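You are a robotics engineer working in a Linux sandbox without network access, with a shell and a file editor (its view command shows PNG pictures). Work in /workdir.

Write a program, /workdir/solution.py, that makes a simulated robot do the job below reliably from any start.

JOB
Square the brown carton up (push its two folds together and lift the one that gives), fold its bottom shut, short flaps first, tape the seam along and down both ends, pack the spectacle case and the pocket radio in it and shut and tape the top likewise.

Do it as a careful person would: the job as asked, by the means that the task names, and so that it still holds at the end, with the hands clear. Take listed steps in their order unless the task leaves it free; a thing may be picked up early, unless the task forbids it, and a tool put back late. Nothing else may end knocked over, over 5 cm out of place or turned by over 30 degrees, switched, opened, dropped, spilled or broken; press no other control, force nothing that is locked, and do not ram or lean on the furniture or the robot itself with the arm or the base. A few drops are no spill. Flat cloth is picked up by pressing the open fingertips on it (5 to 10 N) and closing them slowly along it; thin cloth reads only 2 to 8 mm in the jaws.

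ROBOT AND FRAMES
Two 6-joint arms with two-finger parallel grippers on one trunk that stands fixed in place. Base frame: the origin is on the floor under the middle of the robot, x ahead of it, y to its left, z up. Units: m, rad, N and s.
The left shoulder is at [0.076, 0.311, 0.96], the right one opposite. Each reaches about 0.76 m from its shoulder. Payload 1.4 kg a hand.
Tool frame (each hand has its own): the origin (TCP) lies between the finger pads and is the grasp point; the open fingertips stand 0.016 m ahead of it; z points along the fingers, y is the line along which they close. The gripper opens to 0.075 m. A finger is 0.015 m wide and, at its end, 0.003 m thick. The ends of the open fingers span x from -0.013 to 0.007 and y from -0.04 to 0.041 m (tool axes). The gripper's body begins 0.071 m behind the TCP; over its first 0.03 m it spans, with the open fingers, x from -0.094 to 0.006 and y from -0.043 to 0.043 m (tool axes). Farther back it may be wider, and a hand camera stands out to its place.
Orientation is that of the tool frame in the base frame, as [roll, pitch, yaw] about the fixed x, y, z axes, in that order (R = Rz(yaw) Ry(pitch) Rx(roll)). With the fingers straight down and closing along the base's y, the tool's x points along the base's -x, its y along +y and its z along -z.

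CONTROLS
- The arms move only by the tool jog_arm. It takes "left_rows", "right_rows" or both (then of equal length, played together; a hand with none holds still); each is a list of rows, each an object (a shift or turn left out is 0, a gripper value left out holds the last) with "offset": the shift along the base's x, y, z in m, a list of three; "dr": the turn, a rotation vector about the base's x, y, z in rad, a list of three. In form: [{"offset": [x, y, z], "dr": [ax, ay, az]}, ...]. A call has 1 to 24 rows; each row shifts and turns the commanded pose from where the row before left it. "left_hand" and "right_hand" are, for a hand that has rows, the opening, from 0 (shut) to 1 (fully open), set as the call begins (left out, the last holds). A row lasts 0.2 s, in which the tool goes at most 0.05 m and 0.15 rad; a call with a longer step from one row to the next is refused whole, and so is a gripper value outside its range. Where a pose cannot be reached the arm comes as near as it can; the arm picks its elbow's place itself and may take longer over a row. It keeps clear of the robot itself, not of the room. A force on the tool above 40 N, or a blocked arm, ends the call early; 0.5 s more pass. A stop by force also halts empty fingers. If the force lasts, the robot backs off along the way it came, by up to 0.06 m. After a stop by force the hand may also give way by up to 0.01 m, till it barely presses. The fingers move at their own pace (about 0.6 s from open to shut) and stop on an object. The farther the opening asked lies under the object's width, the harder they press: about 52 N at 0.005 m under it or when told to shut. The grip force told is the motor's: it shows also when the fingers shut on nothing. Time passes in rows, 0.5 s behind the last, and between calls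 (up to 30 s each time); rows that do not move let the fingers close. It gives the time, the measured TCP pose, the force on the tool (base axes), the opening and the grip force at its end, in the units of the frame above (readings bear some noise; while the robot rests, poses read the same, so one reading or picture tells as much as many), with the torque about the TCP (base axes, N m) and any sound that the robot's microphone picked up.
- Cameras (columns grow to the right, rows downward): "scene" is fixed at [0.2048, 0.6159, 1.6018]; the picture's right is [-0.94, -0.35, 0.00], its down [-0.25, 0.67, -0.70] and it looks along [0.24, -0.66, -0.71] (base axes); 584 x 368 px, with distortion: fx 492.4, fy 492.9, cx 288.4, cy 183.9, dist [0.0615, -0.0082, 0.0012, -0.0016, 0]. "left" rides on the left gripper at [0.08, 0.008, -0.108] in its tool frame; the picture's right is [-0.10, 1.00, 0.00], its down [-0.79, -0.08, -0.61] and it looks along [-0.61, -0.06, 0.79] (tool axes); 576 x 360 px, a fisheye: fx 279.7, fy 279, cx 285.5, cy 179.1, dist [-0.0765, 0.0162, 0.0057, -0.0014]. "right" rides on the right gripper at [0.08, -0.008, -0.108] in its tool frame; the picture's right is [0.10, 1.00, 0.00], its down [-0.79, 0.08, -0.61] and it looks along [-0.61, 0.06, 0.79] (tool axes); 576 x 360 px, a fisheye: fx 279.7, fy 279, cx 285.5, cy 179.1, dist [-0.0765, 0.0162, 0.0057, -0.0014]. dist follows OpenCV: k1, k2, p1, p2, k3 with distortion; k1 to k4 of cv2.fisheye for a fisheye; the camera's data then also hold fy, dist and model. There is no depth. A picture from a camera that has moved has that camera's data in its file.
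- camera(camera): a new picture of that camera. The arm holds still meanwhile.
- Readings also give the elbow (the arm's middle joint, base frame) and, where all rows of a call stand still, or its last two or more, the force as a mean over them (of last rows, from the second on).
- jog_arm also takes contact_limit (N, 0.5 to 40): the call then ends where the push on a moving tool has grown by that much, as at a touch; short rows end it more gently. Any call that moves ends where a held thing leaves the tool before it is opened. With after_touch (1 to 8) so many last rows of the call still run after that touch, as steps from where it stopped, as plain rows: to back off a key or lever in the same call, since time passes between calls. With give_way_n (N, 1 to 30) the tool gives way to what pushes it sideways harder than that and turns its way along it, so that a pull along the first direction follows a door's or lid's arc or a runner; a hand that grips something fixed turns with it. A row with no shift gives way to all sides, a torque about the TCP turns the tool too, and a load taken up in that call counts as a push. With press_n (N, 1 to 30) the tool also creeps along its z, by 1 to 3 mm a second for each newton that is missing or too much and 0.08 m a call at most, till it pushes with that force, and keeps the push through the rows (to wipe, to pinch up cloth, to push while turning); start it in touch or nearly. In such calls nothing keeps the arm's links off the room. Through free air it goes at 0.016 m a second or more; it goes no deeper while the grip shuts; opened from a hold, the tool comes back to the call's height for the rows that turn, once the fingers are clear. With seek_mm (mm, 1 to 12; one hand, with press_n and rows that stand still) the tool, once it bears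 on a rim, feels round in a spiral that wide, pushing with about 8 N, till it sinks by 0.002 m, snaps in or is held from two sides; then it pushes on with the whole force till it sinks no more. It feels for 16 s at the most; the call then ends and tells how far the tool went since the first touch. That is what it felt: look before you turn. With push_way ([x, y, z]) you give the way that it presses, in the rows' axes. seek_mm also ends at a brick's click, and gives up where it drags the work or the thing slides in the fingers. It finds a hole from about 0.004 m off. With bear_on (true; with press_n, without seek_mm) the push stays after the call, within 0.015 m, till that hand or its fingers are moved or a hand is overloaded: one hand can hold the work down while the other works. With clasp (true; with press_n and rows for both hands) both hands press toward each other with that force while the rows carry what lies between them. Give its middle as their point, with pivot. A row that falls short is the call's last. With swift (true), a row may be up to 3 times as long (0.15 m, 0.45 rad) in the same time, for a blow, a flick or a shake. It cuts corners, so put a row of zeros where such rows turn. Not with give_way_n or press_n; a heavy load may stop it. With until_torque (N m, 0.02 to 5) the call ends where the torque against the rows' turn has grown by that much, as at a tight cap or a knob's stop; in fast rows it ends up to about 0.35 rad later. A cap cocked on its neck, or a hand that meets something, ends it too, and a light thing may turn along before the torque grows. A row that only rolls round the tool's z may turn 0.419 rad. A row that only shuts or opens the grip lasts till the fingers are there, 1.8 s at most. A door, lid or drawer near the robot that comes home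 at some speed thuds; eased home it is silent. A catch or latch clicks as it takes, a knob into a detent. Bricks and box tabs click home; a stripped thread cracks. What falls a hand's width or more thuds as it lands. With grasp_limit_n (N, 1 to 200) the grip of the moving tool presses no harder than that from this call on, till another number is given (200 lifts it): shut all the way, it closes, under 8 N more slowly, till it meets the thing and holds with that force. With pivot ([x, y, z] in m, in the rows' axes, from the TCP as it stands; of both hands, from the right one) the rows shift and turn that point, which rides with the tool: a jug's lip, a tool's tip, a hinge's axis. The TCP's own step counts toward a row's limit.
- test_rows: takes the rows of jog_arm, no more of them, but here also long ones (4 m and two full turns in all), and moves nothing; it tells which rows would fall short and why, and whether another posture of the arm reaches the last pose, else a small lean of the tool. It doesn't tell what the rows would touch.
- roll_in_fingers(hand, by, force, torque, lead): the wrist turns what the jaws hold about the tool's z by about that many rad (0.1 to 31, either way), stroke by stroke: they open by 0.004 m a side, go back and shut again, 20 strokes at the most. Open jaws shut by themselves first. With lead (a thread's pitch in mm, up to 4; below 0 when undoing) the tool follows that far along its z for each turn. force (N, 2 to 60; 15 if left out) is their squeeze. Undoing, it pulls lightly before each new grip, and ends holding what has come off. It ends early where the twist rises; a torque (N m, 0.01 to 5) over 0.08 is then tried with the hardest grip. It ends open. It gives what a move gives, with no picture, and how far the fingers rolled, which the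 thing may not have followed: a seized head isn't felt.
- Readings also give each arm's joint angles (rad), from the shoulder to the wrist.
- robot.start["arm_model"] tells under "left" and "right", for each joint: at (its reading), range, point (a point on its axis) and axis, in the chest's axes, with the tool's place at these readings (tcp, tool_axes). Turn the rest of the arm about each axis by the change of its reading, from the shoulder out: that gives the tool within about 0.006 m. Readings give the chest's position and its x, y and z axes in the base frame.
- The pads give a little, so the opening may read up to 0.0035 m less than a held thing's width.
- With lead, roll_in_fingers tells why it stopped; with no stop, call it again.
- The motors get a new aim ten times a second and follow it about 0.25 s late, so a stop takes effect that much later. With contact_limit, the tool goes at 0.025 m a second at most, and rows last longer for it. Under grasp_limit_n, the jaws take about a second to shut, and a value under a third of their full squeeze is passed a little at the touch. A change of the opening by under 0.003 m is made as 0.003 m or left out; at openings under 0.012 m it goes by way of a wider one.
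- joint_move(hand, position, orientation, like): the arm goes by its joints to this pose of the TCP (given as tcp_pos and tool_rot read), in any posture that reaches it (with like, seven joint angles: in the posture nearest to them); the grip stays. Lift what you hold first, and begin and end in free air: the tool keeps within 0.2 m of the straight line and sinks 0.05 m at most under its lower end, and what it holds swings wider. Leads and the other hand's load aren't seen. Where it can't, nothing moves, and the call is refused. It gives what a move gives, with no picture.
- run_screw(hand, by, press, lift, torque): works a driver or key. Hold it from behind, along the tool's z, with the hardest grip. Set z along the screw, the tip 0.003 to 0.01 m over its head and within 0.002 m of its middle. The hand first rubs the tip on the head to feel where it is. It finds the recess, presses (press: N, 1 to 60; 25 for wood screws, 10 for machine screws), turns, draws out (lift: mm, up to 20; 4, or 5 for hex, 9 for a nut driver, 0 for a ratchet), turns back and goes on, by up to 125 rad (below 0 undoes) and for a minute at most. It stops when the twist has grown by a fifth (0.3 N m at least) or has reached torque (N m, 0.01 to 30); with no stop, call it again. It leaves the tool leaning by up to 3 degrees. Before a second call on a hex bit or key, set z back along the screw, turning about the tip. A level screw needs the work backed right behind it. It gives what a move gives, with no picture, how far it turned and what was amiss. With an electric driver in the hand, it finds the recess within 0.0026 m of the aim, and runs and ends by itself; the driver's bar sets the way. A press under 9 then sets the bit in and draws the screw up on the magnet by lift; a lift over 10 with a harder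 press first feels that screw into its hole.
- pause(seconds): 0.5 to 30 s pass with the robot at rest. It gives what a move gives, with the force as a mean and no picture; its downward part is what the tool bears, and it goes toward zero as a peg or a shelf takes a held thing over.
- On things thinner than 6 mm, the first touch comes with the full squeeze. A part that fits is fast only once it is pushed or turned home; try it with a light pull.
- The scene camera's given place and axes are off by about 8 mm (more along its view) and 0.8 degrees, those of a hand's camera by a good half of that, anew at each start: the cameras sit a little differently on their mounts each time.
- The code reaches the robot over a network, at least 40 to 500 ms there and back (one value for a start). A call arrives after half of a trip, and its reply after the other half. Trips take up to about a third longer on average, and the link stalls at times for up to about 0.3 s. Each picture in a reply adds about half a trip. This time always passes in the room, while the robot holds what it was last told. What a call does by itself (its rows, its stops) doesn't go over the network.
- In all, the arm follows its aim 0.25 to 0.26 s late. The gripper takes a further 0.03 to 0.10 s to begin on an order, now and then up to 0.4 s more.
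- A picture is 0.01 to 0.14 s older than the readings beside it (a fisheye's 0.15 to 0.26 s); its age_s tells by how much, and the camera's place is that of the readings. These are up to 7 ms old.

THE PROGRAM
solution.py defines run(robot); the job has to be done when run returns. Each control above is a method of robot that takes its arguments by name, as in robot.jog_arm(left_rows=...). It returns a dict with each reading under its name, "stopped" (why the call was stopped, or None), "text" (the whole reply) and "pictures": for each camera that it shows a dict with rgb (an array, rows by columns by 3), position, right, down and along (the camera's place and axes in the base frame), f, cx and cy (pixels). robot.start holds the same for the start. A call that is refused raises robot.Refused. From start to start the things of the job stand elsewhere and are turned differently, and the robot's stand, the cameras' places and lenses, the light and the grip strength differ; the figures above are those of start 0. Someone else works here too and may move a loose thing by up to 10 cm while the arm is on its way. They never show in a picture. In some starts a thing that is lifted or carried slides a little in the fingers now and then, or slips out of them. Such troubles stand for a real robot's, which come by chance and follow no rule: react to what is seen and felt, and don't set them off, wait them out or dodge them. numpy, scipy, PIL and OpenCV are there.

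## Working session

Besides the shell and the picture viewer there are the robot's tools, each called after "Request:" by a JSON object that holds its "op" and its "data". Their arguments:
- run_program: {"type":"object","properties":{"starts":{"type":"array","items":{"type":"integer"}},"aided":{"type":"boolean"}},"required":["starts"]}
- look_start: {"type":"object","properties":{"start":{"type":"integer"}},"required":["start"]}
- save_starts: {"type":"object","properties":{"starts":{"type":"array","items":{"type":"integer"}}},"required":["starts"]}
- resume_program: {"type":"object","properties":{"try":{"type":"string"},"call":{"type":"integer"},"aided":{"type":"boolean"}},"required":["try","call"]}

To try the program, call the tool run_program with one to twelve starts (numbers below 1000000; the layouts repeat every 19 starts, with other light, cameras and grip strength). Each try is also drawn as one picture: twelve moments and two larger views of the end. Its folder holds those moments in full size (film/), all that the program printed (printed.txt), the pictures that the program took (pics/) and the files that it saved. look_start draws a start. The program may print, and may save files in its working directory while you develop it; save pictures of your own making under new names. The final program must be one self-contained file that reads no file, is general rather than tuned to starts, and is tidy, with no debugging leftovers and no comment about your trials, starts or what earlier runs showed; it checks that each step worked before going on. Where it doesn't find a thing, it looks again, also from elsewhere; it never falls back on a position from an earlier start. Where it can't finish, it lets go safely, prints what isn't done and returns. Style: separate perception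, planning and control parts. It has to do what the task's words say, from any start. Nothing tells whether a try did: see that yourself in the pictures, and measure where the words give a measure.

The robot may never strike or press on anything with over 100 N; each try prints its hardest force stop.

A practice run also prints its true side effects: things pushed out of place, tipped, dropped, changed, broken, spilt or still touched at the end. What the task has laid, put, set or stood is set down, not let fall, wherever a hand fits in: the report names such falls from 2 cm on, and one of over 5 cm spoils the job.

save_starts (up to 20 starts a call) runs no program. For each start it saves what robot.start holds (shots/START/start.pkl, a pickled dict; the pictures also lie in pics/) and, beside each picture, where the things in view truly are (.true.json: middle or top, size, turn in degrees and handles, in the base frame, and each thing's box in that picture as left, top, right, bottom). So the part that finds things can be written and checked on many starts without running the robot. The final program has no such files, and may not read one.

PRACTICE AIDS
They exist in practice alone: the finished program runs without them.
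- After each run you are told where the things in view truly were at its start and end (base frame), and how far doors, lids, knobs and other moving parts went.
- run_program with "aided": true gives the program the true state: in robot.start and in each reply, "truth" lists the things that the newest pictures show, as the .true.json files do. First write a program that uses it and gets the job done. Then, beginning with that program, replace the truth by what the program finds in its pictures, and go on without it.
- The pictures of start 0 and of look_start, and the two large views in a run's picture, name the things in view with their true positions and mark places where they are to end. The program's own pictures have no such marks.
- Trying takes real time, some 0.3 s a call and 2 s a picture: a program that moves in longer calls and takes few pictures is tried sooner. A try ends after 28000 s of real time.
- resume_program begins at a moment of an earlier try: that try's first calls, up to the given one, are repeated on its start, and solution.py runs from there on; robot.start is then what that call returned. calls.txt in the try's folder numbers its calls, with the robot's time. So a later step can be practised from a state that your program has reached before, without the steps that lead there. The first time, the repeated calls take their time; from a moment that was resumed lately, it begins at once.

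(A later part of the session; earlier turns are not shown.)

```bash
cd /workdir; diff -u <(cat dev/src_final5/*) <(cat dev/src/*) | head -700
```

```text
--- /dev/fd/63	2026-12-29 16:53:18.061363902 +0000
+++ /dev/fd/62	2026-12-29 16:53:18.061363902 +0000
@@ -308,10 +308,18 @@
     def hull(self):
         return self.parts()
 
+    def cover(self):
+        """Its own parts of another colour, which may hide its outline."""
+        return []
+
     def fallen(self):
-        """The other states that the thing may be in after it has slipped out of the fingers here."""
+        """The other states that the thing may be in if it has fallen over here."""
         return ()
 
+    def dropped(self):
+        """The states that the thing may be in after it has left the fingers here, the likeliest first."""
+        return self, *self.fallen()
+
 
 def lattice(xs, ys, z):
     return np.array([(x, y, z) for x in xs for y in ys])
@@ -509,20 +517,48 @@
         return [(np.vstack(margin), 'paper'), (drawings, 'brown'), (np.vstack(beside), 'worktop')]
 
 
+class Posture(namedtuple('Posture', 'lean rise height crown')):
+    """How the tape gun rests: turned about its handle, its nose raised, its origin so high above the table.
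+
+    `crown` is a spot on it where a fingertip can bear from above.
+    """
+
+    @property
+    def axes(self):
+        return about(1, -np.radians(self.rise)) @ about(0, np.radians(self.lean))
+
+
+FLAT, FLIPPED = Posture(0, 0, 0.021, (0.092, 0.023, 0.035)), Posture(180, 4, 0.03, (0.085, 0.018, -0.021))
+ON_EDGE, ON_NOSE = Posture(-90, 21, 0.039, (-0.01, -0.011, 0.008)), Posture(-90, -49, 0.155, (0.035, -0.011, 0.008))
+
+
+@dataclass(frozen=True)
 class Gun(Thing):
-    """The tape gun on its side. Its origin is where it is gripped, its x axis runs along the handle to the roller."""
+    """The tape gun. Its origin is where it is gripped, its x axis runs along the handle to the roller."""
+    posture: Posture = FLAT
+
     name, colour, rounding, width = 'tape gun', 'warm', 0.001, 0.022
 
-    HEIGHT, WEIGHT, SQUEEZE = 0.021, 5.0, 200
+    WEIGHT, SQUEEZE = 5.0, 200
     ROLL, ROLL_RADIUS = np.array([0.111, 0.027, 0.009]), 0.053
     ROLLER, ROLLER_RADIUS = np.array([0.216, -0.032, 0.008]), 0.012
-    MASS_CENTRE, HUB, roaming = np.array([0.085, 0.018, 0.008]), ROLL, (0.15, 0.15, 180)
+    MASS_CENTRE, roaming = np.array([0.085, 0.018, 0.008]), (0.28, 0.28, 180)
     HANDLE = span((-0.079, -0.011, -0.007), (0.043, 0.011, 0.023))
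     RUN = Box(np.array([0.184, 0.003, 0.008]), yawed(-62), np.array([0.054, 0.0012, 0.024]))
+    PLATE = [span((0.03, -0.016, -0.021), (0.14, 0.043, -0.018)),
+             Box(np.array([0.166, -0.006, -0.0195]), yawed(-38), np.array([0.058, 0.02, 0.0015]))]
 
     @property
     def centre(self):
-        return self.place + (TABLE + self.HEIGHT) * UP
+        return self.place + (TABLE + self.posture.height) * UP
+
+    @property
+    def axes(self):
+        return yawed(self.yaw) @ self.posture.axes
+
+    @property
+    def HUB(self):
+        return self.posture.axes @ self.ROLL
 
     @classmethod
     def own_parts(cls):
@@ -541,10 +577,23 @@
         return placed(self.own_parts(), self.centre, self.axes)
 
     def probes(self):
-        top = self.ROLL + (TABLE + self.HEIGHT + 0.026) * UP
-        circle = np.array([heading(a) for a in range(0, 360, 30)])
-        handle = lattice(np.linspace(-0.072, 0.036, 8), (-0.005, 0.005), TABLE + self.HEIGHT + 0.018)
-        return [(np.vstack([handle, top + 0.022 * circle]), 'red'), (top + 0.044 * circle, 'brown')]
+        top, circle = self.ROLL + 0.026 * UP, np.array([heading(a) for a in range(0, 360, 30)])
+        if self.posture == FLAT:
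+            handle = lattice(np.linspace(-0.072, 0.036, 8), (-0.005, 0.005), 0.018)
+            probes = [(np.vstack([handle, top + 0.022 * circle]), 'red'), (top + 0.044 * circle, 'brown')]
+        else:
+            handle = lattice(np.linspace(-0.072, 0.018, 8), (-0.005, 0.005), 0.008)
+            probes = [(handle, 'red'), (np.vstack([self.ROLL + 0.044 * circle[1:6] + z * UP for z in (-0.02, 0)]), 'warm')]
+        return [(points @ self.posture.axes.T + self.centre[2] * UP, colour) for points, colour in probes]
+
+    def cover(self):
+        return placed(self.PLATE, self.centre, self.axes)
+
+    def fallen(self):
+        return () if self.posture == FLAT else self.dropped()
+
+    def dropped(self):
+        return [replace(self, posture=posture) for posture in (FLAT, FLIPPED, ON_EDGE, ON_NOSE)]
 
     def hull(self):
         body = [self.HANDLE, Box(self.ROLL, np.eye(3), np.array([0.05, 0.05, 0.029])),
@@ -801,6 +850,11 @@
     return total / sum(len(points) for points, _ in probes)
 
 
+def shows_red(views, gun):
+    pose = np.array([[gun.x, gun.y, gun.yaw]])
+    return any(likeness([view], gun.probes()[:1], pose)[0] > 0.3 for view in views)
+
+
 def search(views, thing, spread, screens=()):
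     """Where about the views show the thing, given the spread of its x, y and yaw; and how well they show it there."""
     def rate(poses):
@@ -951,6 +1005,9 @@
 # ======================================================================================================================
 # Planning
 # ======================================================================================================================
+FEASIBLE = 0.15
+
+
 @dataclass(frozen=True, eq=False)
 class Aim:
     """The tool's point `at` (in its own frame) is to be at `point`, pushing with `force`."""
@@ -1403,12 +1460,17 @@
     kind: type
     point: np.ndarray
     axes: np.ndarray
+    wider: float = 0.0
 
     BACK = 0.1
 
     @property
+    def width(self):
+        return self.kind.width + self.wider
+
+    @property
     def opening(self):
-        return min(self.kind.width + 0.035, OPEN)
+        return min(self.width + 0.035, OPEN)
 
     def in_tool(self, points):
         return (points - self.point) @ self.axes
@@ -1417,7 +1479,7 @@
         """Spheres round the hand and the thing, in the tool frame."""
         spheres = self.kind.own_spheres()
         spheres[:, :3] = self.in_tool(spheres[:, :3])
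-        return np.vstack([hand_spheres(self.kind.width), spheres])
+        return np.vstack([hand_spheres(self.width), spheres])
 
     def held(self, tcp, axes):
         """The thing in a hand with that pose."""
@@ -1436,6 +1498,11 @@
         """The aims before, at and after the taking of a thing."""
         return [self.before(thing), self.on(thing), self.on(thing, 0.06)]
 
+    def unwound(self, thing):
+        """The thing with its yaw counted from the middle of the right wrist's range."""
+        middle = bearing(self.axes[:, 1]) % 360 - 110
+        return thing.at(thing.place, middle + wrap(thing.yaw - middle))
+
     def skewed(self, hand, thing, boxes):
         """The grasp, turned as little as will let the hand reach a thing; the closing fingers then turn the thing.
 
@@ -1455,6 +1522,12 @@
 
 
 CARRYINGS = [Grasp(Gun, np.array([ahead, 0, 0]), tool(0, tilt)) for ahead, tilt in ((0, 20), (0.012, 31), (0.02, 41))]
+REVERSED_CARRYINGS = [Grasp(Gun, np.array([ahead, 0, 0]), tool(0, tilt, 180))
+                      for ahead, tilt in ((0.015, 12), (0, 0), (-0.018, -15))]
+BACK_GRASPS = [Grasp(Gun, np.array([0.005, 0, 0.008]), about(0, np.pi) @ tool(0, tilt, roll))
+               for tilt, roll in ((20, 0), (0, 0), (35, 0), (-20, 0), (-40, 0), (-20, 180), (-40, 180))]
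+EDGE_GRASPS = [Grasp(Gun, np.array([-0.002, 0, 0.008]), about(0, np.pi / 2) @ tool(0, tilt, roll), 0.008)
+               for tilt, roll in ((0, 0), (20, 0), (-20, 0), (40, 0), (0, 180), (-20, 180), (-40, 180))]
 TAPING = Grasp(Gun, np.array([0.028, 0, 0.002]), tool(0, 14, 180))
 RIM_PINCHES = [Grasp(Tray, np.array([along, across, 0.014]), tool(turn, tilt)) for along in (-0.108, 0.108)
                for across in (-0.04, 0.04) for turn in (-90, 90) for tilt in (10, 18, 26, 34)]
@@ -1634,10 +1707,47 @@
     return best_place(carton, rate, [carton.x, carton.y - 0.03, -60], [0.02, 0.05, 10], 0.3)
 
 
+def grasps_for(gun):
+    """The sets of grasps that may suit the side that the tape gun has up, the best set first."""
+    on_edge = [CARRYINGS, REVERSED_CARRYINGS, EDGE_GRASPS, BACK_GRASPS]
+    return (on_edge[:2], on_edge, on_edge[3:])[round(abs(gun.posture.lean) / 90)]
+
+
 def carrying_for(guns, world):
-    """The first grasp that takes the tape gun with ease at each of these places, else the easiest."""
-    boxes = world.surroundings(Gun.name)
-    return max(CARRYINGS, key=lambda grasp: round(min(grasp.skewed('right', gun, boxes)[1] for gun in guns), 2))
+    """The first grasp that takes the tape gun with ease at each of these places, else the easiest; and how easily."""
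+    boxes, found = world.surroundings(Gun.name), []
+    for grasps in grasps_for(guns[0]):
+        found += [(grasp, round(min(grasp.skewed('right', gun, boxes)[1] for gun in guns), 2)) for grasp in grasps]
+        best = max(found, key=lambda pair: pair[1])
+        if best[1] > FEASIBLE:
+            break
+    return best
+
+
+def reaching_place(gun, world):
+    """The nearest place, clear of the other things, at which the tape gun can be taken as it is turned."""
+    boxes, body, grasps = world.obstacles(Gun.name), Gun.own_spheres()[:, :3], sum(grasps_for(gun), [])
+
+    def rate(there):
+        way = np.array([body @ on.axes.T + on.centre for on in (gun.toward(there, share) for share in (0.6, 0.8, 1))])
+        clear = min(box_distance(way, boxes).min() / 0.06, (there.x - world.front - 0.02) / 0.04, (there.y + 0.7) / 0.05)
+        return min(taking_ease('right', grasps, there, boxes).max(), clear, 1) - there.apart(gun)
+
+    return best_place(gun, rate, [0.48, -0.52, gun.yaw], [0.04, 0.05, 0])
+
+
+def righting_place(gun, grasp, world):
+    """Where and how to let go of a tumbled tape gun so that it settles as near to flat as a grasp will allow."""
+    boxes, body = world.obstacles(Gun.name), Gun.own_spheres()[:, :3]
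+    posture = FLAT._replace(lean=-25, height=0.049) if grasp in EDGE_GRASPS else FLAT
+    gun = replace(gun, posture=ON_EDGE._replace(rise=12, height=0.057) if grasp in BACK_GRASPS else posture)
+
+    def rate(there):
+        clear = min(box_distance(body @ there.axes.T + there.centre, boxes).min() / 0.1, (there.x - world.front) / 0.12)
+        away = 2 * np.hypot(there.x - 0.52, there.y + 0.52) + 0.001 * abs(wrap(there.yaw - 45))
+        return min(taking_ease('right', [grasp], there, boxes)[0], clear, 1) - away
+
+    return max((best_place(gun, rate, [0.52, -0.55, yaw], [0.04, 0.05, 25]) for yaw in (-170, -110, 40)), key=rate)
 
 
 def parking_place(gun, carrying, work, world):
@@ -1724,16 +1834,28 @@
     return from_hinge > FLAP - 0.007 and (not isinstance(item, Case) or corners[:, 1].min() - item.rounding > -0.024)
 
 
-def drawing_for(item, carton, boxes):
-    """The hand, and its aim as a function of the share of the way, for a fingertip that draws an item to its berth."""
+def drawing(hands, start, goal, scenes):
+    """The best hand, and its aim as a function of the share of the way, for a fingertip that draws a thing along.
+
+    The scenes are the boxes round it at the start and at the goal.
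+    """
+    shares, ups = (0, 0, 0, 1, 1, 1), (0.14, 0.07, 0.004, 0.004, 0.07, 0.14)
+    points = [start + share * (goal - start) + up * UP for share, up in zip(shares, ups)]
+    found = {hand: attitude(hand, points, shares, [scenes[share] for share in shares]) for hand in hands}
+    hand = max(hands, key=lambda hand: found[hand][1])
+    return hand, lambda share: Aim(start + share * (goal - start), found[hand][0](share))
+
+
+def drawing_to_berth(item, carton, boxes):
     lead, across = 0.55 * item.half[0], 1.2 * Packing.BERTHS[type(item)][1]
     start = item.centre + lead * np.sign(item.along @ carton.along) * item.along + item.half[2] * UP
     goal = carton.place + carton.axes @ [HALF_LENGTH - item.half[0] + lead, across, start[2]]
-    stations = ((0, 0.14), (0, 0.07), (0, 0.004), (1, 0.004), (1, 0.07), (1, 0.14))
-    points, shares = [start + share * (goal - start) + up * UP for share, up in stations], [at[0] for at in stations]
-    found = {hand: attitude(hand, points, shares, [boxes + carton.parts()] * len(points)) for hand in HANDS}
-    hand = max(HANDS, key=lambda hand: found[hand][1])
-    return hand, lambda share: Aim(start + share * (goal - start), found[hand][0](share))
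+    return drawing(HANDS, start, goal, [boxes + carton.parts()] * 2)
+
+
+def drawing_gun(gun, target, boxes):
+    start, goal = (there.centre + there.axes @ gun.posture.crown for there in (gun, target))
+    return drawing(['right'], start, goal, [boxes + there.parts() for there in (gun, target)])
 
 
 def nominal_packing(world):
@@ -1819,9 +1941,9 @@
     def gap(self, hand):
         return self.reading[hand + '_finger_gap']
 
-    def grips(self, hand, kind):
-        """Whether the fingers are as far apart as such a thing is wide, or a little more if it sits askew."""
-        return -0.006 < self.gap(hand) - kind.width < 0.2 * kind.width + 0.002
+    def grips(self, hand, grasp):
+        """Whether the fingers are as far apart as in such a grasp, or a little more if the thing sits askew."""
+        return -0.006 < self.gap(hand) - grasp.width < 0.2 * grasp.width + 0.002
 
     def shape(self, hand, gap=0.0):
         """Spheres round the hand and what it carries, in the tool frame."""
@@ -2040,11 +2162,14 @@
     def sighting(self, views, guess, screens, spread=None):
         """Fits a thing to the views, after a search within a spread if one is given.
 
-        Brown things behind a standing carton can draw its flaps away, so it is fitted once more, closely.
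+        Brown things behind a standing carton can draw its flaps away, so it is fitted once more, closely. The tape
+        gun's outline fits many a brown corner, so its red has to show as well.
         """
         views = [self.calibration.correct(view) for view in views]
         guess = search(views, guess, spread, screens)[0] if spread else guess
-        wide = self.calibration.fit(views, [guess], screens, (20, 14, 9, 6, 4, 3))[0]
+        wide = self.calibration.fit(views, [guess], screens + guess.cover(), (20, 14, 9, 6, 4, 3))[0]
+        if isinstance(guess, Gun) and not shows_red(views, wide.thing):
+            return wide._replace(agreement=0.0)
         if not isinstance(guess, Carton) or guess.lying:
             return wide
         close = self.calibration.fit(views, [guess.at(wide.thing.place, wide.thing.yaw)], screens, (9, 6, 4, 3))[0]
@@ -2140,12 +2265,14 @@
         The carton is looked at from both sides, a smaller thing by the hand on its side, an item also in the carton.
         """
         thing, carton = self.world.things[name], self.world.carton
-        nearer = 'left' if thing.y > -0.2 or carton.holds(thing) else 'right'
+        nearer = 'left' if name != Gun.name and (thing.y > -0.2 or carton.holds(thing)) else 'right'
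         hands = [hand for hand in self.free_hands() if name == Carton.name or hand == nearer]
         outlooks = [(thing, offset) for offset in ((-0.17, 0.2, 0.24), (-0.05, 0.24, 0.2), (-0.2, 0.13, 0.32))]
         if isinstance(thing, Item) and carton.shut:
             inward = [(carton, (-0.03, 0.03, 0.27)), (carton, (-0.01, 0.0, 0.32))]
             outlooks = inward + outlooks if carton.holds(thing) else outlooks + inward
+        elif name == Gun.name:
+            outlooks += [(thing.at((x, y), 0), (-0.2, 0.1, 0.32)) for x, y in ((0.7, -0.5), (0.45, -0.6))]
         for target, offset in outlooks:
             for hand in hands:
                 self.go({hand: self.lookout(hand, target, offset)})
@@ -2183,10 +2310,10 @@
         arms.wait(1)
         for hand in HANDS:
             grasp = arms.load[hand]
-            if grasp and not arms.grips(hand, grasp.kind):
+            if grasp and not arms.grips(hand, grasp):
                 held, arms.load[hand] = arms.held(hand), None
                 thing = grasp.kind(*held.centre[:2], bearing(held.axes[:, 0]))
-                world.put(thing, *thing.fallen())
+                world.put(*thing.dropped())
                 self.slipped.add(thing.name)
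             arms.aim[hand], arms.bias[hand] = Aim(*arms.pose(hand), at=ZERO), np.zeros(6)
             arms.anchor(hand)
@@ -2430,7 +2557,7 @@
             note('gap', self.arms.gap(hand))
             if not (isinstance(thing, Item) and 0.002 < self.arms.gap(hand) - thing.width < 2 * Tray.width):
                 break
-        if not self.arms.grips(hand, thing):
+        if not self.arms.grips(hand, grasp):
             raise Trouble(f'the {thing.name} is not in the fingers as it should be')
         self.arms.load[hand], self.taken[hand] = replace(grasp, point=grasp.point + higher * UP), thing
         self.slipped.discard(thing.name)
@@ -2449,15 +2576,15 @@
         self.arms.send({hand: [skewed.on(thing, rise)]})
         return thing
 
-    def lay(self, hand, thing, grasp):
-        """Lowers the thing in the hand on to its place from a little above that, and opens the fingers."""
+    def lay(self, hand, thing, grasp, away=UP):
+        """Lowers the thing in the hand on to its place from a little above that, opens the fingers and moves away."""
         self.arms.reach({hand: grasp.on(thing, 0.015)}, 0.012, 0.004)
         self.arms.send({hand: [grasp.on(thing), grasp.on(thing, 0, -thing.WEIGHT * UP)]}, 0.005)
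         self.arms.load[hand] = None
         self.world.put(thing)
         self.arms.send({hand: [grasp.on(thing, -0.002)]}, 0.005)
-        self.arms.grip(hand, thing.width + (0.03 if isinstance(thing, Gun) else 0.01))
-        self.arms.send({hand: [grasp.on(thing, 0.01), grasp.on(thing, 0.08)]}, 0.015)
+        self.arms.grip(hand, grasp.width + (0.03 if isinstance(thing, Gun) else 0.01))
+        self.arms.send({hand: [grasp.on(thing).moved(far * away) for far in (0.01, 0.08)]}, 0.015)
 
     def lay_back(self, hand):
         """Lays the thing in the hand down where it was taken."""
@@ -2466,13 +2593,40 @@
         self.go({hand: grasp.on(thing, 0.08)})
         self.lay(hand, thing, grasp)
 
+    def draw_gun(self, gun):
+        """Draws the tape gun to where it can be taken."""
+        target = reaching_place(gun, self.world)
+        self.draw(*drawing_gun(gun, target, self.world.obstacles(Gun.name)), 7)
+        self.world.put(target, gun, gun.toward(target, 0.5))
+
+    def right_gun(self, grasp):
+        """Takes the tumbled tape gun in a grasp, and lays it down a quarter turn nearer to flat."""
+        target = righting_place(self.take('right', grasp, 0.05), grasp, self.world)
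+        self.go({'right': grasp.on(target, 0.05)})
+        self.lay('right', target, grasp, -grasp.on(target).axes[:, 2])
+        self.world.put(*target.dropped())
+
+    def gun_in_reach(self):
+        """Finds the tape gun and, if it has fallen badly, sees to it that it lies flat within reach. Gives it."""
+        for _ in range(6):
+            gun = self.check(Gun.name)
+            grasp, easy = carrying_for([gun], self.world)
+            note('gun', gun, easy)
+            if easy < FEASIBLE:
+                self.draw_gun(gun)
+            elif gun.posture != FLAT:
+                self.right_gun(grasp)
+            else:
+                return gun
+        raise Trouble('the tape gun cannot be taken')
+
     def move_gun(self, plan, *places):
         """Carries the tape gun low over the table, in a grasp that also suits these places, to where a plan has it."""
         if self.arms.load['right']:
             self.lay_back('right')
-        carrying = carrying_for([self.check(Gun.name), *places], self.world)
-        gun = self.take('right', carrying, 0.03)
-        target, start = plan(gun, carrying), self.arms.aim['right']
+        carrying = carrying_for([self.gun_in_reach(), *places], self.world)[0]
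+        gun = carrying.unwound(self.take('right', carrying, 0.03))
+        target, start = carrying.unwound(plan(gun, carrying)), self.arms.aim['right']
         skew = turn_between(carrying.on(gun).axes, start.axes)
 
         def aims_at(share):
@@ -2536,17 +2690,17 @@
         self.pick_up('left', grasp, lying, grasp)
         self.set_down(over, within, there)
 
-    def draw_to_berth(self, item):
-        """Draws an item that lies in the carton to its berth under a fingertip."""
-        hand, aim = drawing_for(item, self.world.carton, self.world.surroundings(item.name))
+    def draw(self, hand, aim, force):
+        """Draws a thing along under a fingertip that bears on it with a force."""
         self.stand_by(OTHER[hand], self.world.carton)
         self.go({hand: aim(0).moved(0.14 * UP)}, 0.0)
         for up in (0.14, 0.07, 0.012):
             self.arms.reach({hand: aim(0).moved(up * UP)}, within=0.005)
         for share in (0, 0.25, 0.5, 0.75, 1, 1):
-            self.arms.track(lambda _: {hand: aim(share).moved(ZERO, -4 * UP)}, range(2), 0.008, UP)
+            bearing_on = aim(share).moved(ZERO, -force * UP).bearable(hand, 0.07)
+            self.arms.track(lambda _: {hand: bearing_on}, range(2), 0.008, UP)
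+            note('draw', share, self.arms.point(hand) - bearing_on.point, bearing_on.force[2], bearing_on.axes[:, 2])
         self.arms.send({hand: [aim(1).moved(up * UP) for up in (0, 0.02, 0.14)]})
-        self.world.put(item, *item.fallen())
 
     # --------------------------------------------------------------------------------------------------------- taping
     def sight_gun(self):
@@ -2778,9 +2932,17 @@
         if self.gun_home:
             self.move_gun(lambda gun, carrying: resting_place(self.gun_home, carrying, self.world), self.gun_home)
 
+    def retrieve_gun(self):
+        """Finds the tape gun if it has fallen, and lays it ready anew if it cannot be taken for taping."""
+        gun = self.check(Gun.name) if self.world.otherwise[Gun.name] else self.world.things[Gun.name]
+        if gun.posture != FLAT or TAPING.skewed('right', gun, self.world.obstacles(Gun.name))[1] < FEASIBLE:
+            self.park_gun()
+
     def seal(self):
         """Tapes the upper seam and looks that it holds."""
         if not self.tape_laid:
+            if not self.arms.load['right']:
+                self.retrieve_gun()
             self.move_carton(lambda carton, world: taping_place(carton, world, 0.3), 0.01)
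             if not self.arms.load['right']:
                 self.take('right', TAPING, 0.1)
@@ -2839,7 +3001,8 @@
                 raise Trouble(f'the {name} is not in the carton')
             if is_berthed(item, self.world.carton) or not drawings_left:
                 return item
-            self.draw_to_berth(item)
+            self.draw(*drawing_to_berth(item, self.world.carton, self.world.surroundings(name)), 4)
+            self.world.put(item, *item.fallen())
 
     def pack(self, name):
         """Stands an item in the carton, from wherever it is found."""
```

```bash
cd /workdir; cat dev/src/4_perception.py; cat /tmp/t8.py
```

```text
# ======================================================================================================================
# Perception
# ======================================================================================================================
def ramp(value, low, high):
    return np.clip((value - low) / (high - low), 0, 1).astype(np.float32)


def with_inlays(body, inlay):
    """The map of a body's colour, with those patches of another colour filled in that the body frames."""
    border, patches = np.uint8(body > 0.25), cv2.morphologyEx(np.uint8(inlay > 0.5), cv2.MORPH_OPEN, np.ones((5, 5)))
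    count, labels = cv2.connectedComponents(patches)
    rim = patches > cv2.erode(patches, np.ones((3, 3)))
    framed = np.bincount(labels[rim], cv2.dilate(border, np.ones((9, 9)))[rim] - 0.35, count) > 0
    filled = cv2.dilate(np.uint8(framed[labels]), np.ones((3, 3)))
    closed = cv2.morphologyEx(border | filled, cv2.MORPH_CLOSE, np.ones((5, 5)))
    return np.maximum(body, closed & cv2.dilate(filled, np.ones((7, 7))))


class View:
    """A picture, sorted into colours, with its camera. `error` is the shift and turn of the camera from its reading.

    `joints` are those read at the arm that carries the camera, `robot` is spheres round both arms.
    """

    def __init__(self, name, picture, joints, robot, tint):
        self.name, self.lens, self.joints = name, picture, joints
        self.read_place = np.array(picture['position'], float)
        self.read_axes = frame(np.array(picture['along'], float), np.array(picture['right'], float))
        self.error = np.zeros(6)
        red, green, blue = np.moveaxis(np.log(cv2.GaussianBlur(np.float32(picture['rgb']), (0, 0), 0.7) + 4), -1, 0)
        features = np.stack([red - blue, (red + blue) / 2 - green, green], -1)
        self.tint = self.table_tint(features) if tint is None else tint
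        warmth, redness, light = np.moveaxis(features - self.tint, -1, 0)
        is_red, smooth = ramp(redness, 0.1, 0.35), cv2.GaussianBlur(warmth, (0, 0), 1.5)
        brown, blue = ramp(warmth, 0.3, 0.7) * (1 - is_red), ramp(warmth, -0.15, -0.55)
        table = ramp(np.abs(smooth), 0.15, 0.09) * ramp(light, -0.9, -0.6) * (1 - is_red)
        grey = np.clip(1 - table - brown - blue - is_red, 0, 1)
        paper = ramp(smooth, 0.08, 0.16) * ramp(warmth, 0.65, 0.5) * ramp(light, -0.25, 0.05)
        self.colours = {'red': is_red, 'blue': with_inlays(blue, paper), 'brown': brown, 'paper': paper,
                        'table': table, 'worktop': table + brown, 'dark': grey * ramp(light, -0.1, -0.4),
                        'black': (grey + table) * ramp(light, -0.45, -1.3), 'warmth': np.float32(warmth),
                        'warm': np.maximum(ramp(warmth, 0.25, 0.6), is_red),
                        'bright': np.maximum(ramp(warmth, 0.4, 0.85), is_red)}
        rows, columns = np.indices(red.shape)
        within = np.hypot(columns - picture['cx'], rows - picture['cy']) < (278 if name in HANDS else np.inf)
        self.colours['seen'] = cv2.erode(np.float32(within), np.ones((5, 5)), borderValue=0)
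        self.colours['clear'] = self.colours['seen'] * (1 - self.shadow_of(robot) * np.float32(grey > 0.4))

    def shadow_of(self, spheres):
        """Where in the picture the spheres may be, given a wide margin."""
        mask = np.zeros(self.lens['rgb'].shape[:2], np.float32)
        rays, radii = spheres[:, :3] - self.read_place, 1.35 * spheres[:, 3] + 0.01
        ahead = (norm(rays) > radii + 0.04) & (unit(rays) @ self.read_axes[:, 2] > 0.35)
        sizes = 1.15 * self.lens['f'] * radii / norm(rays)
        for (column, row), size in zip(self.project(spheres[ahead, :3]), sizes[ahead]):
            cv2.circle(mask, (int(column), int(row)), int(size), 1, -1)
        return mask

    def table_tint(self, features):
        """The features of the table top: of the cooler part of what is seen in front of the robot."""
        x, y = np.meshgrid(np.linspace(0.36, 0.7, 40), np.linspace(-0.7, 0.3, 90))
        seen = sample(features, self.project(np.stack([x, y, 0 * x + TABLE], -1))).reshape(-1, 3)
        seen = seen[(seen[:, 2] > np.log(50)) & (seen[:, 0] > -0.5)]
        return np.median(seen[seen[:, 0] < np.percentile(seen[:, 0], 8) + 0.08], 0)

    @property
    def place(self):
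        return self.read_place + self.error[:3]

    def project(self, points, error=None):
        error = self.error if error is None else error
        ray = (points - self.read_place - error[:3]) @ (turned(error[3:]) @ self.read_axes)
        k, off = self.lens['dist'], norm(ray[..., :2]) + 1e-9
        if self.lens['model'] == 'fisheye':
            angle = np.arctan2(off, ray[..., 2])
            flat = ray[..., :2] * (angle * np.polyval([*k[3::-1], 1], angle ** 2) / off)[..., None]
        else:
            flat = ray[..., :2] / np.maximum(ray[..., 2:], 0.01)
            square = (flat ** 2).sum(-1, keepdims=True)
            decentring = np.array([k[3], k[2]])
            flat = flat * (np.polyval([k[4], k[1], k[0], 1], square) + 2 * (flat @ decentring)[..., None])
            flat = flat + square * decentring
        return flat * [self.lens['f'], self.lens['fy']] + [self.lens['cx'], self.lens['cy']]

    def shade(self, colour, pixels):
        return sample(self.colours[colour], pixels)

    def hits(self, points, boxes, share=np.inf):
        """Whether the rays toward the points meet a box, within that share of the way to the points."""
        hit = np.zeros(points.shape[:-1], bool)
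        for box in boxes:
            start, way = (self.place - box.centre) @ box.axes, (points - self.place) @ box.axes + 1e-12
            a, b = (box.half - start) / way, (-box.half - start) / way
            enter, leave = np.minimum(a, b).max(-1), np.maximum(a, b).min(-1)
            hit |= (enter < leave) & (leave > 0) & (enter < share)
        return hit


def sample(image, pixels):
    pixels = np.asarray(pixels, np.float32)
    flat = np.zeros((-(-pixels.size // 2048) * 1024, 2), np.float32)
    flat[:pixels.size // 2] = pixels.reshape(-1, 2)
    if not len(flat):
        return np.zeros(pixels.shape[:-1] + image.shape[2:])
    values = cv2.remap(image, flat.reshape(-1, 1024, 2), None, cv2.INTER_LINEAR).reshape(len(flat), -1)
    return values[:pixels.size // 2].reshape(pixels.shape[:-1] + image.shape[2:])


def core_of(thing):
    """The boxes that give the thing's shape when they are padded by its rounding."""
    return [Box(box.centre, box.axes, box.half - thing.rounding) for box in thing.parts()]


def edge_marks(boxes):
    """Points along the boxes' edges, as the number of the box, the place in it (-1 to 1) and the edge's axis."""
    marks = []
    for number, box in enumerate(boxes):
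        for axis in range(3):
            count = int(box.half[axis] / 0.004)
            for a, b in ((-1, -1), (-1, 1), (1, -1), (1, 1)):
                marks += [(number, *np.roll([(2 * i + 1) / count - 1, a, b], axis), axis) for i in range(count)]
    marks = np.array(marks)
    return marks[:, 0].astype(int), marks[:, 1:4], marks[:, 4].astype(int)


def mark_points(boxes, numbers, places):
    centres, axes, halves = (np.array(part)[numbers] for part in zip(*boxes))
    return centres + np.einsum('nij,nj->ni', axes, halves * places)


Match = namedtuple('Match', 'marks normals pixels sought')


def match_outline(view, thing, marks, screens, reach):
    """Seeks the thing's outline within `reach` pixels of where the model puts it; the boxes `screens` may hide it."""
    boxes, (numbers, places, edges) = core_of(thing), marks
    points = mark_points(boxes, numbers, places)
    ways = np.array([box.axes for box in boxes])[numbers, :, edges]
    aside = unit(np.cross(ways, points - view.place)) * norm(points - view.place)[:, None] / view.lens['f']
    aside *= np.where(view.hits(points + 0.3 * aside, boxes), -1, 1)[:, None]
    hit = view.hits(points + np.array([0.3, 2.5, 6, -2.0])[:, None, None] * aside, boxes)
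    core, points = view.project(points), points + thing.rounding * unit(aside)
    pixels = view.project(points)
    chosen = np.flatnonzero(~hit[:3].any(0) & hit[3] & (view.shade('seen', pixels) > 0.5))
    chosen = chosen[~view.hits(points[chosen] + 3 * aside[chosen], screens, 0.98)]
    points, pixels, aside = points[chosen], pixels[chosen], aside[chosen]
    normals = unit(view.project(points + 0.001 * ways[chosen]) - pixels) @ np.array([[0, 1.0], [-1, 0]])
    normals *= np.sign(((view.project(points + aside) - pixels) * normals).sum(-1))[:, None]
    steps = np.arange(-reach - 3, reach + 4)
    profile = view.shade(thing.colour, pixels[:, None] + steps[:, None] * normals[:, None])
    windows = np.lib.stride_tricks.sliding_window_view(profile, 7, axis=1)
    fall = windows @ np.array([1, 1, 1, 0, -1, -1, -1]) / 3
    best = np.argmax(fall - 0.25 * np.abs(steps[3:-3]) / reach, axis=1)
    window, fall = windows[np.arange(len(best)), best], fall[np.arange(len(best)), best]
    drops = np.maximum(-np.diff(window), 0) + 1e-6
    offset = best - reach + drops @ np.arange(-2.5, 3) / drops.sum(-1)
    found = pixels + offset[:, None] * normals
    beyond = found + 4 * normals
    clear = view.shade('clear', beyond) > 0.5
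    good = (fall > 0.45) & clear
    return Match(chosen[good], normals[good], (found - pixels + core[chosen])[good], clear.sum())


def mount_shift(hand, views):
    """How far the hand's camera sits off its nominal place, in the tool frame, told by where it sees the open tips."""
    place, axes = camera_mount(hand)
    view, dark = views[0], np.min([view.colours['dark'] for view in views], 0)
    wedge = np.array([(0.002, 0.001, 0.016), (0.002, 0.003, 0.016), (-0.012, 0.004, 0.016), (0.004, 0.001, -0.01),
                      (-0.036, 0.001, -0.01), (-0.036, 0.01, -0.01), (0.004, 0.01, -0.01)])

    def pixels(points, shift=ZERO):
        return view.project(view.place + (points - place - shift) @ axes @ view.read_axes.T)

    slopes, offsets = [np.eye(3) / 0.004], [ZERO]
    for side in (-1, 1):
        finger = (wedge + [0, OPEN / 2, 0]) * [1, side, 1]
        left, top = np.round(pixels(finger[0])).astype(int) - [16, 10]
        outline = cv2.convexHull(np.round((pixels(finger) - [left, top]) * 16).astype(np.int32))
        pattern = cv2.fillConvexPoly(np.zeros((36, 33), np.uint8), outline, 255, cv2.LINE_AA, 4).astype(np.float32)
        likeness = cv2.matchTemplate(dark[top - 24:top + 60, left - 26:left + 59], pattern, cv2.TM_CCOEFF_NORMED)
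        _, best, _, found = cv2.minMaxLoc(likeness)
        if 0.8 < best < 0.995:
            slopes.append(np.array([pixels(finger[0], step) - pixels(finger[0]) for step in np.eye(3) / 1e3]).T * 1e3)
            offsets.append(np.subtract(found, [26, 24]))
    return np.linalg.lstsq(np.vstack(slopes), np.concatenate(offsets), rcond=None)[0]


def likeness(views, probes, poses, screens=()):
    """For rows of x, y and yaw: how well the probes show their colours, from -0.5 to 1, summed over the views.

    A view does not count against a place that the screens hide from it.
    """
    total = 0
    for points, colour in probes:
        world = points @ np.swapaxes(yawed(poses[:, 2]), 1, 2) + (poses * [1, 1, 0])[:, None]
        for view in views:
            pixels = view.project(world)
            shown = (1.5 * view.shade(colour, pixels) - 0.5 * view.shade('clear', pixels)).sum(-1)
            total = total + np.where(view.hits(world.mean(1), screens, 1), np.maximum(shown, 0), shown)
    return total / sum(len(points) for points, _ in probes)


def shows_red(views, gun):
    pose = np.array([[gun.x, gun.y, gun.yaw]])
    return any(likeness([view], gun.probes()[:1], pose)[0] > 0.3 for view in views)


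def search(views, thing, spread, screens=()):
    """Where about the views show the thing, given the spread of its x, y and yaw; and how well they show it there."""
    def rate(poses):
        return likeness(views, probes, poses, screens)

    probes, start = thing.probes(), np.array([thing.x, thing.y, thing.yaw])
    poses = start + np.array(spread) * np.random.default_rng(0).uniform(-1, 1, (int(300 + 2e4 * spread[0]), 3))
    poses[0] = start
    scores = rate(poses)
    tops = [maximise(rate, poses[k], [0.02, 0.02, 12], 48, 6) for k in np.argsort(-scores)[:3]]
    score, pose = max(tops, key=lambda top: top[0])
    yaws = pose[2] + spread[2] * np.linspace(-1, 1, 61)
    spun = np.column_stack([(pose + yawed(pose[2]) @ thing.HUB - yawed(yaws) @ thing.HUB)[:, :2], yaws])
    score, pose = maximise(rate, spun[np.argmax(rate(spun))], [0.008, 0.008, 4], 48, 4)
    return (thing.at(pose, pose[2]), score) if score > 1.04 * scores[0] + 0.02 else (thing, scores[0])


def align(view, things):
    """Turns a camera that is not calibrated yet until it roughly sees the things where they are."""
    start = view.error.copy()

    def score(turn):
        view.error = start + np.r_[ZERO, turn]
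        return sum(likeness([view], probes, pose)[0] for probes, pose in placed_probes) - 5 * turn @ turn

    placed_probes = [(thing.probes(), np.array([[thing.x, thing.y, thing.yaw]])) for thing in things]
    score(maximise(lambda turns: np.array([score(turn) for turn in turns]), ZERO, [0.035] * 3, 40, 5)[1])


def table_edge(views, start, inward, aside):
    """Where the table's colour begins on the way inward from a point, seen on a strip that reaches aside from there."""
    way = start + TABLE * UP + np.arange(0, 0.5, 0.004)[:, None] * inward
    points = way[:, None] + np.linspace(0, 1, 40)[:, None] * aside
    cover = sum(view.shade('worktop', view.project(points)).mean(1) for view in views)
    return way[4 + np.argmax(np.convolve(cover, [1, 1, 1, 1, 0, -1, -1, -1, -1], 'valid'))]


def taped_spots(views, carton):
    """For spots along a shut carton's seam: whether they are in view, and whether tape lies on both flaps there."""
    own = lattice(np.linspace(-0.098, 0.098, 11), (-0.058, 0.058, -0.007, 0.007), RIM)
    points, seen, taped = (carton.centre + own @ carton.axes.T).reshape(-1, 4, 3), False, False
    for view in views:
        pixels = view.project(points)
        warmth = view.shade('warmth', pixels)
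        open_view = ((view.shade('brown', pixels) > 0.3) & (view.shade('clear', pixels) > 0.5)).all(1)
        open_view &= unit(view.place - points[:, 0])[:, 2] > 0.3
        seen, taped = seen | open_view, taped | open_view & (warmth[:, 2:].min(1) - warmth[:, :2].mean(1) > 0.2)
    return seen, taped


class Sighting(namedtuple('Sighting', 'thing agreement doubt lesson')):
    """A fitted thing, the share of its outline that the pictures bear out, and how uncertain its place is."""

    @property
    def worth(self):
        return self.agreement * (self.doubt < (0.013 if self.agreement > 0.75 else 0.009))


class Calibration:
    """What the pictures have told of the errors of the readings.

    The state holds, for each arm, the offsets of its six joints and a shift, then the scene camera's shift and turn.
    """
    ARM_SPREAD = [0.01, 0.02, 0.025, 0.05, 0.03, 0.04, 0.004, 0.004, 0.004]
    SPREAD = np.array(2 * ARM_SPREAD + [0.01] * 3 + [0.012] * 3)
    WOBBLE = np.array([0.002] * 3 + [0.007] * 3)

    def __init__(self):
        self.state, self.covariance = np.zeros(24), np.diag(self.SPREAD ** 2)
        self.mount = {hand: ZERO for hand in HANDS}

    def offsets(self, hand):
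        return np.split(self.state[9 * HANDS.index(hand):][:9], [6])

    def camera_errors(self, view, states):
        if view.name not in HANDS:
            return states[:, 18:]
        arm, own = ARMS[view.name], states[:, 9 * HANDS.index(view.name):]
        (tcp, axes), (true_tcp, true_axes) = arm.pose(view.joints), arm.pose(view.joints + own[:, :6])
        place = true_tcp + own[:, 6:9] + true_axes @ ((view.read_place - tcp) @ axes + self.mount[view.name])
        return np.hstack([place - view.read_place, turn_between(axes, true_axes)])

    def correct(self, view):
        view.error = self.camera_errors(view, self.state[None])[0]
        return view

    def fit(self, views, things, screens, reaches=(10, 7, 5, 3, 3)):
        """Fits things and cameras to the outlines together. Gives the sightings."""
        spreads = [self.WOBBLE * (1 if view.name in HANDS else 0.1) for view in views] + [t.leeway for t in things]
        ends = np.cumsum([24] + [len(spread) for spread in spreads])
        slots = [slice(a, b) for a, b in zip(ends, ends[1:])]
        prior = np.diag(np.r_[np.zeros(24), np.concatenate(spreads) ** -2.0])
        prior[:24, :24] = np.linalg.inv(self.covariance)
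        marks = [edge_marks(core_of(thing)) for thing in things]
        x = np.zeros(ends[-1])
        for view, slot in zip(views, slots):
            x[slot] = view.error - self.camera_errors(view, self.state[None])[0]
        for reach in reaches:
            fitted = [thing.varied(x[slot]) for thing, slot in zip(things, slots[len(views):])]
            slopes, misses, sizes, owners, sought = self.linearise(views, fitted, marks, screens, slots, x, reach)
            step = 0 * x
            for _ in range(4):
                weights = 1 / (1 + ((misses + slopes @ step) / (reach / 3)) ** 2) / sizes ** 2
                information = slopes.T @ (slopes * weights[:, None]) + prior
                step = -np.linalg.solve(information, slopes.T @ (weights * misses) + prior @ x)
            x, misses = x + step, misses + slopes @ step
        covariance = np.linalg.inv(information)
        lesson, sightings = (self.state + x[:24], covariance[:24, :24]), []
        for number, (thing, slot) in enumerate(zip(things, slots[len(views):])):
            borne_out = np.sum((owners == number) & (np.abs(misses) < 1.5 + 0.3 * sizes))
            agreement = borne_out / (sought[number] + 4) / thing.PLAIN
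            doubt = np.sqrt(np.trace(covariance[slot, slot][:2, :2]))
            sightings.append(Sighting(thing.varied(x[slot]), agreement, doubt, lesson))
        return sightings

    def learn(self, sighting):
        """Keeps what a sighting tells of the errors, if the model and the pictures agree well."""
        if sighting.agreement > 0.7:
            self.state, covariance = sighting.lesson
            self.covariance = 0.97 * covariance + 0.03 * np.diag(self.SPREAD ** 2) / 4

    def linearise(self, views, things, marks, screens, slots, x, reach):
        """For all outline points that are found: the slopes of their misses, the misses, their scatter and owners."""
        rows, sought = [], np.zeros(len(things))
        shapes = [[core_of(thing.varied(step * 1e-3)) for step in np.diag(thing.leeway)] for thing in things]
        for view, view_slot in zip(views, slots):
            errors = self.camera_errors(view, self.state + x[:24] + np.vstack([np.zeros(24), 1e-5 * np.eye(24)]))
            view.error = errors[0] + x[view_slot]
            for number, (thing, (numbers, places, _), slot) in enumerate(zip(things, marks, slots[len(views):])):
                others = screens + [box for other in things if other is not thing for box in other.hull()]
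                match = match_outline(view, thing, marks[number], others, reach)
                sought[number] += match.sought

                def miss(boxes, error=0):
                    points = mark_points(boxes, numbers[match.marks], places[match.marks])
                    return ((view.project(points, view.error + error) - match.pixels) * match.normals).sum(-1)

                core = core_of(thing)
                here, slopes = miss(core), np.zeros((len(match.marks), len(x)))
                slopes[:, view_slot] = np.array([miss(core, step) - here for step in 1e-5 * np.eye(6)]).T / 1e-5
                slopes[:, :24] = slopes[:, view_slot] @ (errors[1:] - errors[0]).T / 1e-5
                slopes[:, slot] = np.array([miss(boxes) - here for boxes in shapes[number]]).T * 1e3 / thing.leeway
                size = 2 * np.hypot(0.6, 0.001 * view.lens['f'] / norm(thing.centre - view.place))
                rows.append((slopes, here, 0 * here + size, 0 * here + number))
        return *(np.concatenate(part) for part in zip(*rows)), sought


exec(open('/tmp/t4.py').read().split("if __name__")[0])
import glob
class A: pass
def eyes_for(l, cal):
    a = A(); a.calibration = cal; a.load = dict.fromkeys(HANDS); return Eyes(a, thaw(l['world']))
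note = lambda *a: None
runs = sys.argv[1:]
for r in runs:
  for d in sorted(glob.glob('/workdir/runs/%s_*' % r)):
    r = d.split('/')[-1]
    try: L = looks(r)
    except Exception: continue
    for l in L:
        if l['name'] not in ('tape gun', 'seek'): continue
        try: views, cal = views_of(r, l)
        except Exception as e: print('skip', e); continue
        e = eyes_for(l, cal); g = e.world.things['tape gun']; t = l.get('truth', {}).get('red tape gun')
        ok = Eyes.__dict__.get('locate_orig', None)
        scr = e.world.surroundings('tape gun') + e.world.carton.parts()
        S = [e.sighting(views, g, scr)]
        if S[0].worth <= 0.78: S += [e.sighting(views, s, scr, g.roaming) for s in dict.fromkeys([g, *g.fallen()])]
        b = max(S, key=lambda s: s.worth + 0.06 * (s.thing.axes[2] @ g.axes[2] > 0.7)); th = b.thing
        print(r, l['call'], l['by'][0], len(S), 'worth %.2f' % b.worth, tuple(th.posture[:2]), th.place[:2].round(3), round(wrap(th.yaw)), 'red %.2f' % max(likeness([v], th.probes()[:1], np.array([[th.x, th.y, th.yaw]]))[0] for v in views), '| truth', t and (true_gun(t)[0].place[:2].round(3), t['yaw'], t['tilt']), '2nd %.2f' % max([0] + [s.worth for s in S if s.thing.posture != th.posture]))
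```

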